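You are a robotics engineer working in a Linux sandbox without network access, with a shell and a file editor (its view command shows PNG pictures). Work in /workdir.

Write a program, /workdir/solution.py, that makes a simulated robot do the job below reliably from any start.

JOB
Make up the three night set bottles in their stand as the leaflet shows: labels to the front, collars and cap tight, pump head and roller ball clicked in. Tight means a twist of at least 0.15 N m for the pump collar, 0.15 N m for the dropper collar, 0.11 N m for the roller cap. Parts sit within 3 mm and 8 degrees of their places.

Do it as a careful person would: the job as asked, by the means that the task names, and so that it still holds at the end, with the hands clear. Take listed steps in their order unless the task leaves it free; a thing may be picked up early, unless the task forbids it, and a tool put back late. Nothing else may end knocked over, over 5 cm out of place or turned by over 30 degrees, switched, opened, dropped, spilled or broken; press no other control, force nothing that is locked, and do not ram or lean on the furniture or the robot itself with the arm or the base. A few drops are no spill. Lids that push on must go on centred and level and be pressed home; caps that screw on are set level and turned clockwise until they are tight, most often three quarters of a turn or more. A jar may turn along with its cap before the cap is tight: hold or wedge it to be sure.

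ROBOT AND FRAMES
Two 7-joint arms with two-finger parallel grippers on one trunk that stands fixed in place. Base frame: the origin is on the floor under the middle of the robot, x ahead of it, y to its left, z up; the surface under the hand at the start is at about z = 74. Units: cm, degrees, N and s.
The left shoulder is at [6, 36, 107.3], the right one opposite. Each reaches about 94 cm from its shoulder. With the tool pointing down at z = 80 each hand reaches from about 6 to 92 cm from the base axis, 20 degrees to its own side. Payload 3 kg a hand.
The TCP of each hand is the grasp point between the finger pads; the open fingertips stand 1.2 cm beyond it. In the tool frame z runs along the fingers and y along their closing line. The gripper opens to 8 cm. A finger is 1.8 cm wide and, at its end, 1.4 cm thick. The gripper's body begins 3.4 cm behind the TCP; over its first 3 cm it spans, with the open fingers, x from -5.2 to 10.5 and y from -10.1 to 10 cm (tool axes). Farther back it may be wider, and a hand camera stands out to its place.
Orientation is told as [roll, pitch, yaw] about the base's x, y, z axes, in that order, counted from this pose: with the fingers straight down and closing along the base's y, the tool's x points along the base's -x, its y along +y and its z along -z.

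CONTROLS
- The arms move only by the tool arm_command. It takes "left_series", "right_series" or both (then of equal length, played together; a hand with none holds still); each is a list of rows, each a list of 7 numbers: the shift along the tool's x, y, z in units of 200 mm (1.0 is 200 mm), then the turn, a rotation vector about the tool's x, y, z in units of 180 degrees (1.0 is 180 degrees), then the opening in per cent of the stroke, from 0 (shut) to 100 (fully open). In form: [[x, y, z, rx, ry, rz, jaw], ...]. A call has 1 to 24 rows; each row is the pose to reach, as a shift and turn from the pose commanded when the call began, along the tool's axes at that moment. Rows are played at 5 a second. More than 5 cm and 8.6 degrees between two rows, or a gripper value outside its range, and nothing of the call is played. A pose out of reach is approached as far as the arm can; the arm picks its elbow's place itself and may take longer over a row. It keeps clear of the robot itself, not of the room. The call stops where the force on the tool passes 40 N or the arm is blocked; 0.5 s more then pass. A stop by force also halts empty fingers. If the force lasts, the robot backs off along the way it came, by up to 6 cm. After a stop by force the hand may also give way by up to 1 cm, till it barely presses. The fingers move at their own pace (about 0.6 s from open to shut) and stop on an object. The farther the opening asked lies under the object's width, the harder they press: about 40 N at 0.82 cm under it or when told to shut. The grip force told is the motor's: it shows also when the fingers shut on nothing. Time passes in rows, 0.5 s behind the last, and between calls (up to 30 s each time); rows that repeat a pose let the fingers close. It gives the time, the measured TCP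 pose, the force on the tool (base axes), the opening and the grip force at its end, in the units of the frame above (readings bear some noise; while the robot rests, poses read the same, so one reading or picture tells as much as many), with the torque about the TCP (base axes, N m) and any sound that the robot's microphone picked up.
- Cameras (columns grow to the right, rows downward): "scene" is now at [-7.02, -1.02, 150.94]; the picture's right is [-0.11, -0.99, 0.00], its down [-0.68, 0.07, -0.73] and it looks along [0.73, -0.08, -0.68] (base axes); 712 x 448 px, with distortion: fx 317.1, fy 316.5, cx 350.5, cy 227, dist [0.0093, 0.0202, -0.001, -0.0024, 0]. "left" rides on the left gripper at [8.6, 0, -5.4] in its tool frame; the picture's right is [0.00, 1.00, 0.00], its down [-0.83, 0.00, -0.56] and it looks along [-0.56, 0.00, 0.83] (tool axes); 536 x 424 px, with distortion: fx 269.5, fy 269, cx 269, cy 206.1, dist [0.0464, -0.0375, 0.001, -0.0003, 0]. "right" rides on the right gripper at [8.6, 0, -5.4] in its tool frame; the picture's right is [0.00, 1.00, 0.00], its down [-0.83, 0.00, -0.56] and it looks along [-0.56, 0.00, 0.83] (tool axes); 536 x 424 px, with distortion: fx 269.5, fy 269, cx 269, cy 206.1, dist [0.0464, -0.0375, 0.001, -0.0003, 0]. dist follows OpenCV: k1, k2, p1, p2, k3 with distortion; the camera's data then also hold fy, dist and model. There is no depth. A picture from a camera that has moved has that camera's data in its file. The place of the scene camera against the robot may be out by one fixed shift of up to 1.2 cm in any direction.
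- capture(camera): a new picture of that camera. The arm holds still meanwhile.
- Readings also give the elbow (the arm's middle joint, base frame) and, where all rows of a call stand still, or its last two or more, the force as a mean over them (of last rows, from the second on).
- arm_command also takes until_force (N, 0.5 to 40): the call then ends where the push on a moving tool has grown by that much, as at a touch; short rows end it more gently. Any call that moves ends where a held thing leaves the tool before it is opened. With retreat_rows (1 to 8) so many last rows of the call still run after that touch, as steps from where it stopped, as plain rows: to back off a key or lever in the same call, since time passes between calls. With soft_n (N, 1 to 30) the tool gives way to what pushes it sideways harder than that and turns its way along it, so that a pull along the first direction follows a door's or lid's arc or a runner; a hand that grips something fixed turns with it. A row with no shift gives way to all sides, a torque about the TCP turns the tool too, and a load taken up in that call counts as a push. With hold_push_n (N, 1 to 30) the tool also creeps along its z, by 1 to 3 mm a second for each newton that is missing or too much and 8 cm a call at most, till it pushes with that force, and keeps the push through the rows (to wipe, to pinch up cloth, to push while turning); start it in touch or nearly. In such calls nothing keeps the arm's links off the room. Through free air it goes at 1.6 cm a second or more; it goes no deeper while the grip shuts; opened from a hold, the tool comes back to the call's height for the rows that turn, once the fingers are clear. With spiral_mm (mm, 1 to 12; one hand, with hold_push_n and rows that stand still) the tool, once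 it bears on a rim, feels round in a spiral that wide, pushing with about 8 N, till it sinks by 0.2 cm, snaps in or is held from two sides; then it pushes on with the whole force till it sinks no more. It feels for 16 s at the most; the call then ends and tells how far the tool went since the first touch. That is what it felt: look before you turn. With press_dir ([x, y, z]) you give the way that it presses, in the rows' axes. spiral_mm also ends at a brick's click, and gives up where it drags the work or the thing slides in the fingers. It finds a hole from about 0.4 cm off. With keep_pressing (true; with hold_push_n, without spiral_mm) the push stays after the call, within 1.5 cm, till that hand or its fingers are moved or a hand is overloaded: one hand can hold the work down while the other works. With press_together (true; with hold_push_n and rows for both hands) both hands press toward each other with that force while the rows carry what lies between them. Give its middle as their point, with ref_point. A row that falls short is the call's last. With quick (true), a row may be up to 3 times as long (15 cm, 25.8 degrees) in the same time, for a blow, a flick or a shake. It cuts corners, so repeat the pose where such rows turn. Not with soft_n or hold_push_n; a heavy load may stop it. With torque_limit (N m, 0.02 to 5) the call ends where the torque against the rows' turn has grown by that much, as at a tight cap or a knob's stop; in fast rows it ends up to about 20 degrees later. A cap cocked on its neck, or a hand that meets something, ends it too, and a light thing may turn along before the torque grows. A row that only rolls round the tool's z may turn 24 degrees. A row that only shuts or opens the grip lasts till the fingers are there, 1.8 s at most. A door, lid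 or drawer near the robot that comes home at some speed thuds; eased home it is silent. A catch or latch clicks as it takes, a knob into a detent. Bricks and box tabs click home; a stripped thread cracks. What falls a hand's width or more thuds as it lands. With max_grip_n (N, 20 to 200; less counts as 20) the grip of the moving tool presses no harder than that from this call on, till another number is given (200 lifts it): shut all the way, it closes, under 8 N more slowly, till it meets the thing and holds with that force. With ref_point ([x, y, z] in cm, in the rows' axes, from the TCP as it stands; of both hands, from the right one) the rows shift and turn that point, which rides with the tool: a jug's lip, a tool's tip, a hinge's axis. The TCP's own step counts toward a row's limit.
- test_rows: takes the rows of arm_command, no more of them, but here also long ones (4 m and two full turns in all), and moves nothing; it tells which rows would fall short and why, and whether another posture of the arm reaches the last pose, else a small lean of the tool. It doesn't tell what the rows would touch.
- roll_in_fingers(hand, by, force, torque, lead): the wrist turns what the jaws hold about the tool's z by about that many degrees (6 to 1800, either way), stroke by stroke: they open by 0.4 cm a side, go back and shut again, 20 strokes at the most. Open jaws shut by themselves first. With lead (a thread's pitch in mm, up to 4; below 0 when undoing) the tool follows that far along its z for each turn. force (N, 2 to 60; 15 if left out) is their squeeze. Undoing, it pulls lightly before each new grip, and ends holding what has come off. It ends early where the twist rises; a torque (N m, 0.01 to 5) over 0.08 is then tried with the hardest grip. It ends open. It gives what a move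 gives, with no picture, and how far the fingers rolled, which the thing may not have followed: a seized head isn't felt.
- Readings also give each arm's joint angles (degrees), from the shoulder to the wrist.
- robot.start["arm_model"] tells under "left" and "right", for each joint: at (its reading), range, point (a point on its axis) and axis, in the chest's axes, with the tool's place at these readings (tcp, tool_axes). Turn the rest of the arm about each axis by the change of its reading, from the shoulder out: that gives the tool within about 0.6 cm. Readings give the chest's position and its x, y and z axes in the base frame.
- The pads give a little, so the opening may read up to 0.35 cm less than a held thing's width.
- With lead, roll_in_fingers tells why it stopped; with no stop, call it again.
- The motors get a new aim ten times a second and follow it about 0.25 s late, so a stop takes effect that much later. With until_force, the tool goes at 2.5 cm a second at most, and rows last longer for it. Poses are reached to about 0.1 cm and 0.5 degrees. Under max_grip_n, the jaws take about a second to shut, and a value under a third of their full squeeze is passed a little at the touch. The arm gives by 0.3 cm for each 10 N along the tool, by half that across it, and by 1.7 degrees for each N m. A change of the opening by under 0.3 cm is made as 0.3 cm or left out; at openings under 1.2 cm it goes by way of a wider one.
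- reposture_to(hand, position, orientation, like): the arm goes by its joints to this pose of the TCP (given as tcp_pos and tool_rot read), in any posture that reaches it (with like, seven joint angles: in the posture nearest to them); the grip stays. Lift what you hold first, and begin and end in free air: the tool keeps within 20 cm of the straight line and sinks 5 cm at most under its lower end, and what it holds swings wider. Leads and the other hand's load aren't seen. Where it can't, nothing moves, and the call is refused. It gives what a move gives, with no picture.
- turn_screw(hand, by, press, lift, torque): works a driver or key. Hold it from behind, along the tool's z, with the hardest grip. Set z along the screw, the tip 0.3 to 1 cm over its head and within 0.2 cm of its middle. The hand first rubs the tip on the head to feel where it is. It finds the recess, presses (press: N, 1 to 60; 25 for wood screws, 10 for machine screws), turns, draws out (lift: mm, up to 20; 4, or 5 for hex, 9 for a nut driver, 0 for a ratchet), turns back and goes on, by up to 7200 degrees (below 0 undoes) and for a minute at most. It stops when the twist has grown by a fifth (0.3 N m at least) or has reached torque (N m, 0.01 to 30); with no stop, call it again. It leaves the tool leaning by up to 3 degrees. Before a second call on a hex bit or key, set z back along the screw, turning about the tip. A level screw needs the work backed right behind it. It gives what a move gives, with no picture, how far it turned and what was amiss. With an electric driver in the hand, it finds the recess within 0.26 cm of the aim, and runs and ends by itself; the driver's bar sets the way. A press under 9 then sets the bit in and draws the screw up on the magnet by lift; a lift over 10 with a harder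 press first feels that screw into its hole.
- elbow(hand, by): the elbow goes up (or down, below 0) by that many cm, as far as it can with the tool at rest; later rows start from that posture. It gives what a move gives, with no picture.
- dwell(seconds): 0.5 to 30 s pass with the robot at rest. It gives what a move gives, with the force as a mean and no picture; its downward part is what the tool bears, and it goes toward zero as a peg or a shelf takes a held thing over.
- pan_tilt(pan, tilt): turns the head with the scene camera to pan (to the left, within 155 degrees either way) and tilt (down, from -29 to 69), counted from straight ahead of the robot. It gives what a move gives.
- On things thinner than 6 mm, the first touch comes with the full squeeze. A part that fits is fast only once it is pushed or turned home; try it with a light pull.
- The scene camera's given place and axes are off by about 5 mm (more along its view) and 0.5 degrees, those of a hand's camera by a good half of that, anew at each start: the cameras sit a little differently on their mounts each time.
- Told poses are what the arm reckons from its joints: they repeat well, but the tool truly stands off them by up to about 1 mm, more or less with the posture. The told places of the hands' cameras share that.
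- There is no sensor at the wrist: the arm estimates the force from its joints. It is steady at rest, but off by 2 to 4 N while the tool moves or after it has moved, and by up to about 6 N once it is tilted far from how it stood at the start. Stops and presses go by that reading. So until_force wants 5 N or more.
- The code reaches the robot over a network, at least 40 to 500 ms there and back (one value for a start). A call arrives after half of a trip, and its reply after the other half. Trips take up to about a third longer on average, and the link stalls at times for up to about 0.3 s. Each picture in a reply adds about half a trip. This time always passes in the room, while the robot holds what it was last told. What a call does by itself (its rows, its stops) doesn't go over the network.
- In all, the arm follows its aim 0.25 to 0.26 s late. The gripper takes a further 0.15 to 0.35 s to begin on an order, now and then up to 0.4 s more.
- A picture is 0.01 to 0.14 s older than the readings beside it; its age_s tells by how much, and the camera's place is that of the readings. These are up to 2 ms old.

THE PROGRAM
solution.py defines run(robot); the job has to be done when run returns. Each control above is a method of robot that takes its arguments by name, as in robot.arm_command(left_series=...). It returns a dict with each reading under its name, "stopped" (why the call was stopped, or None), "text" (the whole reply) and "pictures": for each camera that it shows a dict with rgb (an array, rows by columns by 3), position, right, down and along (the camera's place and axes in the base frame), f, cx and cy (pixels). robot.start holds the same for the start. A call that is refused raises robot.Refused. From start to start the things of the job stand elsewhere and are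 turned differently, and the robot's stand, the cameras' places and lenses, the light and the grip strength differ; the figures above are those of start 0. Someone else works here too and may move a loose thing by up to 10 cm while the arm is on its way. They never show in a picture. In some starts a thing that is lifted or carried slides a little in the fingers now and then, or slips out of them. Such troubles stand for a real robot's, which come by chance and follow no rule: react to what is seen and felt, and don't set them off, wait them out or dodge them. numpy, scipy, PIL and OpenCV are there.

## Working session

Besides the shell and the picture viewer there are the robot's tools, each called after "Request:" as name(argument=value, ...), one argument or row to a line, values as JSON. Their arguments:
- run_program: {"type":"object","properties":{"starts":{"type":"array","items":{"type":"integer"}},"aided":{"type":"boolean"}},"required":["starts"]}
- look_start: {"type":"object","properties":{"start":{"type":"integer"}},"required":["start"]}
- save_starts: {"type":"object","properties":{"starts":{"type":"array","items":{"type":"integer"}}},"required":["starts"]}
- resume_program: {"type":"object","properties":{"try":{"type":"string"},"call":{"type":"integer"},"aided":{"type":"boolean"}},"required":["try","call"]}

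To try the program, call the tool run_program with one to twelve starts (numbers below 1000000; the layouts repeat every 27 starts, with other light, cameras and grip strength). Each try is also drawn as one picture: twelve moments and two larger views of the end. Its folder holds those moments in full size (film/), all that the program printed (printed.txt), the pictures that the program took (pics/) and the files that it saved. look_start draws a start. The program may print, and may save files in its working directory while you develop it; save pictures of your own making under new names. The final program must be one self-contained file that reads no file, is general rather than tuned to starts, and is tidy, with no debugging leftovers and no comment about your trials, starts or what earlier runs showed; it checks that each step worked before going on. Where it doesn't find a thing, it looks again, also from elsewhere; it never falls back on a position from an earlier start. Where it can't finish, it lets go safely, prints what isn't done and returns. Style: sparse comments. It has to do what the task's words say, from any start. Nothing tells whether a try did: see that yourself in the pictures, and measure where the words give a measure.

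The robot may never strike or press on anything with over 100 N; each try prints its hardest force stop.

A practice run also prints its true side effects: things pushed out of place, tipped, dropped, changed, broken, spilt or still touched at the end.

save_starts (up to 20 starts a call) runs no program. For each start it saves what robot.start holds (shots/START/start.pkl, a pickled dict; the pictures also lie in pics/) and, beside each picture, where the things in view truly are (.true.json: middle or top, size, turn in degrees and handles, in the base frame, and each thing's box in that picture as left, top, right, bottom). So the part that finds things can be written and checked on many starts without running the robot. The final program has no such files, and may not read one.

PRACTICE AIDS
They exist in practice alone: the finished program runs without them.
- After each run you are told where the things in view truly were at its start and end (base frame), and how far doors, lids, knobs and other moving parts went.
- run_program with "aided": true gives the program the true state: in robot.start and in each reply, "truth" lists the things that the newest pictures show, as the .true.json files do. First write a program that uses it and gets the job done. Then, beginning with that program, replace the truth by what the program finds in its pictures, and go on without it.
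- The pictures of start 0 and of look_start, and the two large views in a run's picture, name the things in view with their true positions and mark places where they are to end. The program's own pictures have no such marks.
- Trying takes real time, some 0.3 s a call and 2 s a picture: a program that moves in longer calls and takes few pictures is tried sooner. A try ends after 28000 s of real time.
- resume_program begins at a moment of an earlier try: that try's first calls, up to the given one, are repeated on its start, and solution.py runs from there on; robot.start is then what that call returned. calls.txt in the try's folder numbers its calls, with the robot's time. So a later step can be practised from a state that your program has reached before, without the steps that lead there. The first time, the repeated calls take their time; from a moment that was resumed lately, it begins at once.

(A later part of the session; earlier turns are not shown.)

```bash
cd /workdir/dev; cat shapes.py; cat dbg.py; cat x21.py; cat mkres.py; cat lg.sh s.sh tr.py
```

```text
STAND_TOP, STAND_HALF, POCKET_FLOOR, TRAY_HALF, TRAY_FLOOR = 2.8, (10.0, 3.8), 0.8, (13.5, 8.0), 0.4
# pocket's place along the stand, half width, shoulder, neck radius, bore radius, height, label (half width, foot, top)
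BOTTLES = {"lotion bottle": (-6.4, 1.9, 8.6, 1.2, 0.72, 10.0, (1.52, 2.37, 7.21)),
           "serum bottle": (0.0, 1.6, 6.6, 0.89, 0.57, 8.0, (1.22, 2.39, 6.03)),
           "eye gel bottle": (6.0, 1.3, 5.8, 0.79, 0.52, 7.2, (0.92, 2.37, 5.23))}
# outer radius, height, radius of the hole
CAPS = {"pump collar": (1.6, 1.75, 0.62), "dropper collar": (1.3, 1.8, 0.62), "roller cap": (1.2, 3.15, 0)}
# parts that stand in a holder: its height over the table and its radius
HOLDERS = {"pump stem": (8.4, 0.95), "pipette": (6.6, 0.8), "roller ball": (1.4, 0.95)}
ROUND = (*CAPS, *HOLDERS)
# In the leaflet's order: what each part goes on and how high it sits there, how far over that seat it meets it and
# a light touch leaves it, and the height, width and force of the grip on it.
Part = namedtuple("Part", "base seat entry rest grip width force")
PARTS = {"stand": Part(None, 0.0, 0.3, 0.0, 2.4, 2.9, 40),
         "lotion bottle": Part("stand", POCKET_FLOOR, 2.0, 0.0, 7.2, 3.8, 30),
         "serum bottle": Part("stand", POCKET_FLOOR, 2.0, 0.0, 5.9, 3.2, 30),
         "eye gel bottle": Part("stand", POCKET_FLOOR, 2.0, 0.0, 5.0, 2.6, 30),
         "pump stem": Part("lotion bottle", 10.0, 7.8, 0.9, 1.5, 1.2, 30),
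         "pump collar": Part("pump stem", -1.25, 1.2, 0.0, 1.4, 3.2, 30),
         "pump head": Part("pump stem", 1.5, 1.1, 0.45, 1.4, 1.8, 40),
         "pipette": Part("serum bottle", 8.0, 6.0, 0.0, 1.6, 1.2, 30),
         "dropper collar": Part("serum bottle", 6.75, 2.95, 0.75, 1.6, 2.6, 30),
         "roller ball": Part("eye gel bottle", 7.2, 0.8, 0.1, 1.32, 1.5, 40),
         "roller cap": Part("eye gel bottle", 6.0, 1.2, 0.7, 2.0, 2.4, 30)}
STAND_WALLS = (-3.05, 3.15)
# The hand in its tool frame: a finger, counted from its pad's face, and the body with its bracket and camera.
FINGER_BOXES = np.array([((-0.9, -0.03, -0.65), (0.9, 1.4, 0.9)), ((-0.9, 0.9, -1.6), (0.9, 2.1, -0.65)),
                         ((-1.0, 1.3, -2.4), (1.0, 2.8, -1.5)), ((-1.1, 1.4, -5), (1.1, 3.3, -2.3))])
PALM_BOXES = np.array([((-1.7, 0, -5), (1.7, 10.1, -3.4)), ((-2.4, 0, -15), (2.4, 10.1, -5)),
                       ((-5.2, 0, -15), (0, 1.6, -4.3)), ((0, 0, -15), (10.5, 2.5, -4.5))])


def make_stand():
    s = Shape()
    hx, hy = STAND_HALF
    s.loop(rectangle(-hx + 0.02, hx - 0.02, -hy, hy, STAND_TOP), step=0.4)
    s.loop(front_rectangle(4.52, -hy, 0.89, 2.31), step=0.4)
    s.boxes.append((np.array([-hx, -hy, 0]), np.array([hx, hy, STAND_TOP])))
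    for at, half, *_ in BOTTLES.values():
        pocket = half + 0.045
        s.loop(rectangle(at - pocket, at + pocket, -pocket, pocket, STAND_TOP))
    along = np.linspace(-9.2, 9.2, 7)
    s.spot("white", [(x, y, STAND_TOP) for x in along for y in (-2.9, 2.9)] + [(x, 0, STAND_TOP) for x in (-9.2, -3, 3, 8.7)])
    s.spot("white", [(x, y, STAND_TOP) for x in along for y in (-6, 6)] + [(x, y, STAND_TOP) for x in (-12, 12) for y in (-2, 0, 2)], -1)
    return s


def make_tray():
    s = Shape()
    hx, hy = TRAY_HALF
    for k in (1, -1):
        s.line((1 - hx, k * (hy - 0.15), 1.2), (hx - 1, k * (hy - 0.15), 1.2), 0.15, 0.6)
        s.line((k * (hx - 0.15), 1 - hy, 1.2), (k * (hx - 0.15), hy - 1, 1.2), 0.15, 0.6)
    for margin, weight in ((-0.9, 1), (0.9, -1)):
        x, y = hx + margin, hy + margin
        s.spot("teal", [(t * x, k * y, 1) for t in np.linspace(-0.85, 0.85, 7) for k in (1, -1)]
               + [(k * x, t * y, 1) for t in np.linspace(-0.75, 0.75, 5) for k in (1, -1)], weight)
    return s


def make_bottle(half, shoulder, neck, bore, height, label, paint):
    s = Shape()
    s.block((-half + 0.015, -half + 0.015, 0), (half - 0.015, half - 0.015, shoulder), 0.25)
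    s.rod(neck, shoulder, height - 0.04, rims=(False, True))
    s.ring(bore, height - 0.04)
    s.loop(front_rectangle(label[0], -half - 0.005, *label[1:]))
    s.spot(paint, np.vstack([circle(half - 0.25, shoulder), circle(neck - 0.15, height - 0.1), circle(half - 0.4, 0.5)]))
    s.spot(paint, circle(half * 1.4 + 1.3, shoulder), -0.5)
    return s


def make_shapes():
    """The things as the leaflet draws them: z up, the front along -y. Inserts count from their seating face."""
    shapes = {"stand": make_stand(), "tray": make_tray()}
    for (name, sizes), paint in zip(BOTTLES.items(), ("pink", "brown", "green")):
        shapes[name] = make_bottle(*sizes[1:], paint)
    for (name, (radius, height, hole)), paint in zip(CAPS.items(), ("gold", "white", "silver")):
        s = shapes[name] = Shape()
        s.rod(radius, 0, height)
        s.spot(paint, circle((radius + hole) / 2, height, 12) if hole else np.vstack([circle(0.3, height, 6), circle(0.95, height)]))
        s.spot(paint, circle(radius + 1.0, height, 12), -0.7)
        if hole:
            s.ring(hole, height)
    s = shapes["pump stem"] = Shape()
    s.rod(1.14, 0, 0.2)
    s.rod(0.6, 0.2, 1.4, rims=(False, True))
    s.rod(0.28, 1.4, 2.6, rims=(False, True))
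    s.rod(0.55, -3.0, 0, rims=(False, False))
    s.rod(0.17, -7.8, -3.5, rims=(False, False))
    s.spot("white", np.vstack([circle(0.85, 0.2), np.outer((0.6, 1.0, 1.4, 1.9, 2.3), UP)]))
    s.spot("white", circle(2.4, 0.8), -0.7)
    s = shapes["pipette"] = Shape()
    s.rod(0.83, 0, 0.12, rims=(True, False))
    s.rod(0.59, 0.12, 2.6, rims=(False, False))
    s.ring(0.001, 2.6, 0.59, n=8)
    s.rod(0.3, -5.2, 0, rims=(False, False))
    s.spot("black", np.vstack([circle(0.3, z, 4) for z in (0.4, 1.2, 2.0, 2.7)]))
    s.spot("black", circle(2.2, 1.6), -0.7)
    s = shapes["roller ball"] = Shape()
    s.rod(0.755, 0, 0.88)
    s.ring(0.45, 0.88)
    s.rod(0.52, -0.8, 0, rims=(True, False))
    s.spot("silver", np.vstack([circle(0.55, 0.8), [(0, 0, 1.1)]]))
    s.spot("silver", circle(1.2, 0.8, 12), -1)
    s = shapes["pump head"] = Shape()
    s.rod(0.9, 0, 1.72)
    s.block((-0.35, -2.39, 1.15), (0.35, -0.8, 1.7), 0.08, 0.15)
    s.spot("crimson", circle(0.6, 1.6), 0.7)
    s.spot("crimson", [(0, y, 1.5) for y in (-1.3, -1.7, -2.1)], 0.3)
    for name, (height, radius) in HOLDERS.items():
        s = shapes[name + " holder"] = Shape()
        s.rod(radius, -height, -0.02)
    s = shapes["pad"] = Shape()
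    for x, z, end in ((0.87, 0.85, 1.3), (0.87, -0.65, 0.83), (-0.87, -0.65, 0.83)):
        s.line((x, 0.25, z), (x, end, z), step=0.1)
    s.line((0.87, 0.93, -0.55), (0.87, 0.93, 0.75), step=0.1)
    s.line((0.87, 1.415, -0.45), (0.87, 1.415, 0.75), step=0.1)
    s = shapes["finger"] = Shape()
    s.boxes = list(FINGER_BOXES)
    return shapes


SHAPES = make_shapes()


def fit(body, views, shift, tilt=0.0, spin=0.0, others=(), frame=np.eye(3), pivot=(0, 0, 0), reaches=(3, 2, 2, 1.5)):
    """Refines a body's pose; shift (cm) and tilt, spin (degrees) are the doubts along and about the frame's axes."""
    point, axes = body.world(pivot), body.axes.copy()

    def place(x):
        body.axes = turn(frame @ x[3:]) @ axes
        body.pos = point + frame @ x[:3] - body.axes @ pivot

    spread = np.maximum(np.r_[np.broadcast_to(shift, 3), np.broadcast_to(tilt, 2), spin], 1e-4)
    return adjust(place, spread, [(view, body) for view in views], others, reaches)[1]


import pickle as _pk, time as _time, builtins as _bi
np.set_printoptions(suppress=True, linewidth=200, precision=2)
_LOG = open("log.txt", "w")
_N = [0]
_TR = {}
_JOB = [None]; _TZ = [0]
NAMES={'bottle stand':'stand','dropper pipette':'pipette','left serum tray':'left tray','right serum tray':'right tray'}
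def log(*a):
    _bi.print(f"[{_N[0]}]", *a, file=_LOG, flush=True)
def print(*a):
    log("!!", *a); MAX_TROUBLES[0] -= 1
    if str(a[0]).startswith("Not done"): _bi.print(*a)
def seed_truth(t):
    t = t or []
    for x in (t if isinstance(t, list) else t["things"]): _TR[NAMES.get(x["name"], x["name"])] = dict(x, n=_N[0])
_call = Arm.call
class Abort(BaseException): pass
LIMIT = [2600]; _T0 = []; MAX_TROUBLES = [6]
def _dcall(self, control, **k):
    _N[0] += 1
    if not _T0: _T0.append(self.readings["t"])
    if self.readings["t"] - _T0[0] > LIMIT[0] or MAX_TROUBLES[0] < 0: raise Abort()
    try: r = _call(self, control, **k)
    except Trouble as e: log("  CALL FAILED", control, e); raise
    seed_truth(r.get("truth"))
    if "torque_limit" in k: _TZ[0] = self.twist
    opts = {a: b for a, b in k.items() if not a.endswith("_series")}
    extra = [l for l in r["text"].split("\n") if not l.startswith(("t:", "left_", "right_", "chest", "head pan", "left joints", "right joints", "pictures"))]
    if control != "capture":
        log(f"  {r['t']:.0f}s {self.side[0]} {control[:4]}{len(k.get(self.side + '_series', []))} {opts or ''} p{self.pos} r{r[self.side + '_tool_rot']} F{r[self.side + '_ft_force']} Tz{r[self.side + '_ft_torque'][2]} g{self.gap}/{r[self.side + '_grasp_force']}", *extra)
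    else:
        p = r["pictures"][k["camera"]]; j = _JOB[0]
        state = dict(things={n: (b.pos, b.axes) for n, b in j.things.items()}, mounted=list(j.mounted), hold=self.hold and (self.hold.name, self.hold.offset, self.hold.axes), level=self.level)
        _pk.dump((dict(p, rgb=cv2.imencode(".png", p["rgb"])[1]), dict({a: b for a, b in self.readings.items() if a not in ("pictures", "text", "arm_model")}, state=state), self.side, self.mount, self.eye_in_tool), open(f"v{_N[0]:04d}.pkl", "wb"))
        log("  capture", k["camera"])
    return r
Arm.call = _dcall
def truth_body(name):
    t = _TR[name]; p = np.array(t["centre"], float); R = about_z(t["yaw"])
    p[2] -= {"stand": 1.4, "lotion bottle": 5, "serum bottle": 4, "eye gel bottle": 3.6, "pump collar": .9, "dropper collar": .9, "roller cap": 1.6, "pump head": .9, "pump stem": -2.6, "pipette": -1.4, "roller ball": .3}.get(name, p[2] - 74)
    if name == "pump head": p += R @ [0, .75, 0]
    return Body(None, p, R)
def err(name, body):
    if name not in _TR or body is None: return f"{None if body is None else body.pos}"
    t = truth_body(name)
    return f"{body.pos} e{body.pos - t.pos}" + ("" if name in ROUND else f" eyaw {wrap(body.yaw - t.yaw):.1f}") + f" tilt {body.tilt:.1f}/{_TR[name].get('tilt')}" + (" STALE" if _TR[name]["n"] < _N[0] - 3 else "")
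_LAST = {}
def _note(fname):
    f = globals()[fname]
    def g(*a, **k):
        r = f(*a, **k); _LAST.setdefault(fname, []).append(round(float(r), 2)); return r
    globals()[fname] = g
for _f in ("fit", "likeness", "calibrate_on_stand", "calibrate_on_pads"): _note(_f)
def _hook(cls, m, after=None):
    f = getattr(cls, m, None)
    if f is None: return
    def g(self, *a, **k):
        names = [x for x in a if isinstance(x, str)]; saved = dict(_LAST); _LAST.clear()
        if after is None: log("==", m, *names)
        try: r = f(self, *a, **k)
        except Trouble:
            if after: log("-- FAILED", m, *names, {a: b[-4:] for a, b in _LAST.items()})
            raise
        if after: log("--", m, *names, after(self, r, *a), *[f"{a[:4]}{b[-4:]}" for a, b in _LAST.items()])
        _LAST.clear(); _LAST.update(saved)
        return r
    setattr(cls, m, g)
for _m in ("survey", "bring_stand_near", "fit_part", "search", "let_go", "screw", "start_thread", "level_collar", "click_in", "put_down", "stand_up"): _hook(Job, _m)
_hook(Job, "calibrate", lambda j, r, a: f"{a.side} {a.mount} {err('stand', j.stand)}")
_hook(Job, "find_things", lambda j, r, a, c, v: "".join(f"\n     {n} {j.scores.get(n, 0):.2f} {err(n, b)}" for n, b in j.things.items() if apart(b.pos, c) < 20 and 'holder' not in n))
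_hook(Job, "measure", lambda j, r, a, n: err(n, j.things[n]))
_hook(Job, "still_there", lambda j, r, n, v: r)
_hook(Job, "find_stand", lambda j, r, a: err("stand", j.stand))
_hook(Job, "track_stand", lambda j, r, *a: f"{r} {err('stand', j.stand)}")
_hook(Job, "inspect", lambda j, r, a, n: " | ".join(f"{m[:7]} {err(m, j.things[m])}" for m in j.mounted if bottle_of(m) == bottle_of(n)))
_hook(Job, "check_load", lambda j, r, a, v: f"{a.hold.name} {r} {err(a.hold.name, a.load)}")
_hook(Job, "lower", lambda j, r, a, g, rest: f"{a.hold.name} left {a.load.pos[2] - g.pos[2]:.2f} {a.load.pos - g.pos}")
_hook(Job, "sits", lambda j, r, a, n, *x: f"{r} miss {j.things[n].pos - j.place_of(n).pos} {err(n, j.things[n])}")
def _t(n): t = _TR.get(n, {}); return f"true {t.get('centre')} y{t.get('yaw')} t{t.get('tilt')}"
def _tt(a):
    if _TR: a.look()
    return " | ".join(f"{_TR[n]['centre'][2]} y{_TR[n]['yaw']} t{_TR[n]['tilt']}" for n in ("pump collar", "pump stem", "lotion bottle") if n in _TR)
_hook(Job, "feel_collar", lambda j, r, a: f"{r:.2f} loose {j.loose_collar} {_tt(a)}")
_hook(Job, "let_slip_in", lambda j, r, a, h: f"{h:.2f} {r} {a.sounds} {_tt(a)}")
_hook(Job, "stroke", lambda j, r, a, n, *x: f"{x} {r[0]:.0f} {r[1]} Tz {_TZ[0]} {a.sounds}")
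_hook(Job, "thread_left", lambda j, r, a, n: f"{r:.2f} {_t(n)} stand {_TR['stand']['yaw']}")
_hook(Job, "pick", lambda j, r, a, n, g: f"{a.side} yaw {a.yaw:.0f} pitch {math.degrees(math.asin(a.axes[2, 0])):.0f} gap {a.gap}")
_init = Job.__init__
def _dinit(self, robot):
    _init(self, robot); _JOB[0] = self; seed_truth(robot.start.get("truth"))
Job.__init__ = _dinit
_run = run
def run(robot):
    try: _run(robot)
    except Abort: log("ABORTED"); _bi.print("ABORTED")
    except Exception as e:
        import traceback; log(traceback.format_exc()); _bi.print("CRASH", repr(e)[:200])
    log("END", *[f"\n  {n} {t['centre']} y{t['yaw']} t{t.get('tilt')}" for n, t in _TR.items()])
def experiment(job):
    LIMIT[0] = 900
    a, b = job.arms
    def rel(): return (_TR["pump stem"]["yaw"] - _TR["lotion bottle"]["yaw"]) % 22.5
    def T(): return f"rel {rel()} " + " ".join(f"{_TR[n]['centre'][2]} y{_TR[n]['yaw']} t{_TR[n]['tilt']} |" for n in ("pump collar", "pump stem")) + f" b{_TR['lotion bottle']['yaw']} {_TR['lotion bottle']['tilt']}"
    def S(tag): a.look(); log(tag, T(), a.sounds); a.sounds = ""
    def z(): return _TR["pump collar"]["centre"][2]
    job.inspect(a, "pump collar"); job.feel_collar(a); S("start")
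    rng = np.random.default_rng(6)
    plan = [(0, w) for w in (4, 6, 8, 10, 5, 7, 9)] + [(rng.choice([1.2, 1.7, 2.2, 2.8, 3.4]) + rng.uniform(-.1, .1), rng.uniform(5, 10)) for _ in range(100)]
    for h, want in plan:
        P, A = job.over_neck(a, 2.95)
        spin = (want - rel() + 11.25) % 22.5 - 11.25
        A = about_z(-spin / 2) @ A
        a.opening = 2.2; a.move(P + .25 * UP, A, 2); a.settle(P, A, within=.045); a.grip(20 if h else 40)
        top, R = a.pos + (h or .3) * UP, about_z(spin) @ a.axes
        a.move(top, R, 3); a.settle(top, R, within=.035); a.look(); r0 = rel()
        if h:
            a.opening = 2.2; a.stay(1); a.move(P + UP * .8, R, 3); S(f"drop {h:.1f} at {r0}")
        else:
            a.shift(-2.5 * UP, .4); S(f"  static {a.force}"); r = a.shift(-3 * UP, 1); a.ease(); a.open(2.2); a.move(P + UP * .8, R, 3); S(f"drop shove at {r0} {str(r['stopped'])[55:85]}")
        t = _TR["pump collar"]
        if z() > 85.55 or t["tilt"] > 8:
            a.shift(3 * UP); job.level_collar(a); a.opening = 2.2; job.travel(a, P + 3 * UP, A); S("levelled"); continue
        if z() < 85.29:
            S(f"  touched {job.feel_collar(a):.2f}")
            if z() < 85.29:
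                pos, A2 = P - 2.15 * UP, about_z(15) @ A
                a.opening = 4.4; a.move(P, A2, 2); a.move(pos + .3 * UP, A2, 1); a.settle(pos, A2, within=.04); a.grip(40)
                a.shift(-.7 * UP, .3); r = a.roll(45, 7, torque_limit=.6); a.ease(); S(f"  turned {a.twist} {bool(r['stopped'])}")
                a.roll(-85, 7, torque_limit=.7); a.shift(.5 * UP, .2); a.shift(-.4 * UP, .2); a.open(4.4); S("  undone")
                if z() < 85.29: break
                a.move(P + UP * .5, A); a.look()
"""mkres.py RUN CALL X.py : solution.py that resumes with the job's state as of the last capture before CALL and runs X.py's experiment(job)"""
import sys, glob, pickle, subprocess, numpy as np
run, call, x = sys.argv[1], int(sys.argv[2]), sys.argv[3]
caps = [f for f in sorted(glob.glob(f"/workdir/runs/{run}/v*.pkl")) if int(f[-8:-4]) <= call]
arms = {}
for f in caps[::-1]:
    p, r, side, mount, eye = pickle.load(open(f, "rb"))
    if f == caps[-1]: state = r["state"]
    if side not in arms and f != caps[0]: arms[side] = (list(map(float, mount)), list(map(float, eye)), float(r["state"]["level"]))
    if len(arms) == 2: break
start = pickle.load(open(f"/workdir/shots/{int(run.split('start')[1]) % 27}/start.pkl", "rb"))
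tol = lambda v: np.asarray(v).tolist()
model = {s: {k: tol(v) for k, v in m.items()} for s, m in start["arm_model"].items() if s in ("left", "right")}
things = {n: (tol(p), tol(a)) for n, (p, a) in state["things"].items()}
hold = state["hold"] and (state["hold"][0], tol(state["hold"][1]), tol(state["hold"][2]))
open("/workdir/dev/res.py", "w").write(f'''
_ARMS = {arms!r}
_MODEL = {model!r}
_THINGS = {things!r}
def _run(robot):
    class P:
        start = dict(robot.start, arm_model=_MODEL, pictures={{s: dict(position=np.zeros(3)) for s in ("left", "right")}})
        def __getattr__(self, k): return getattr(robot, k)
    job = Job(P())
    for a in job.arms:
        m, e, a.level = _ARMS[a.side]; a.mount, a.eye_in_tool = np.array(m), np.array(e)
        a.opening = 0.0 if a.readings[a.side + "_grasp_force"] > 5 else a.gap
    job.things = {{n: Body(SHAPES[n.split()[-1] if n in TRAYS else n], p, x) for n, (p, x) in _THINGS.items()}}
    job.mounted = {state["mounted"]!r}
    job.scores = {{n: 0.4 for n in job.things}}
    job.old_hold = {hold!r}
    experiment(job)
def TT(a, *names):
    a.look(); log("TRUE", *[f"{{n[:8]}} {{_TR[n]['centre']}} {{_TR[n]['foot_top_z']}} y{{_TR[n]['yaw']}} t{{_TR[n]['tilt']}} |" for n in names or ("pump collar", "pump stem", "lotion bottle")])
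''')
subprocess.run(["/workdir/dev/mk.sh", "dbg.py", "res.py", x])
print(state["mounted"], hold and hold[0])
#!/bin/bash
# lg.sh [run] : step log of a run without the END block
d=${1:-$(ls -d /workdir/runs/* | tail -1)}; grep -av "^\[[0-9]*\]   " $d/log.txt | sed '/\] END/,$d' | cut -c1-${W:-190}
#!/bin/bash
d=${1:-$(ls -d /workdir/runs/* | tail -1)}
grep -vE "^\[[0-9]+\]   " $d/log.txt | grep -E "^\[[0-9]+\] [a-z]" | cut -c1-${2:-200}
import sys, glob, pickle
run, lo, hi = sys.argv[1], int(sys.argv[2]), int(sys.argv[3]); names = sys.argv[4:]
for f in sorted(glob.glob(f"/workdir/runs/{run}/v*.pkl")):
    n = int(f[-8:-4])
    if lo <= n <= hi:
        r = pickle.load(open(f, "rb"))[1]; t = r.get("truth") or []
        t = t if isinstance(t, list) else t["things"]
        print(n, *[f"{x['name'][:8]} {x['centre']} {x['foot_top_z']} y{x['yaw']} t{x.get('tilt')} |" for x in t if any(k in x["name"] for k in names)])
```

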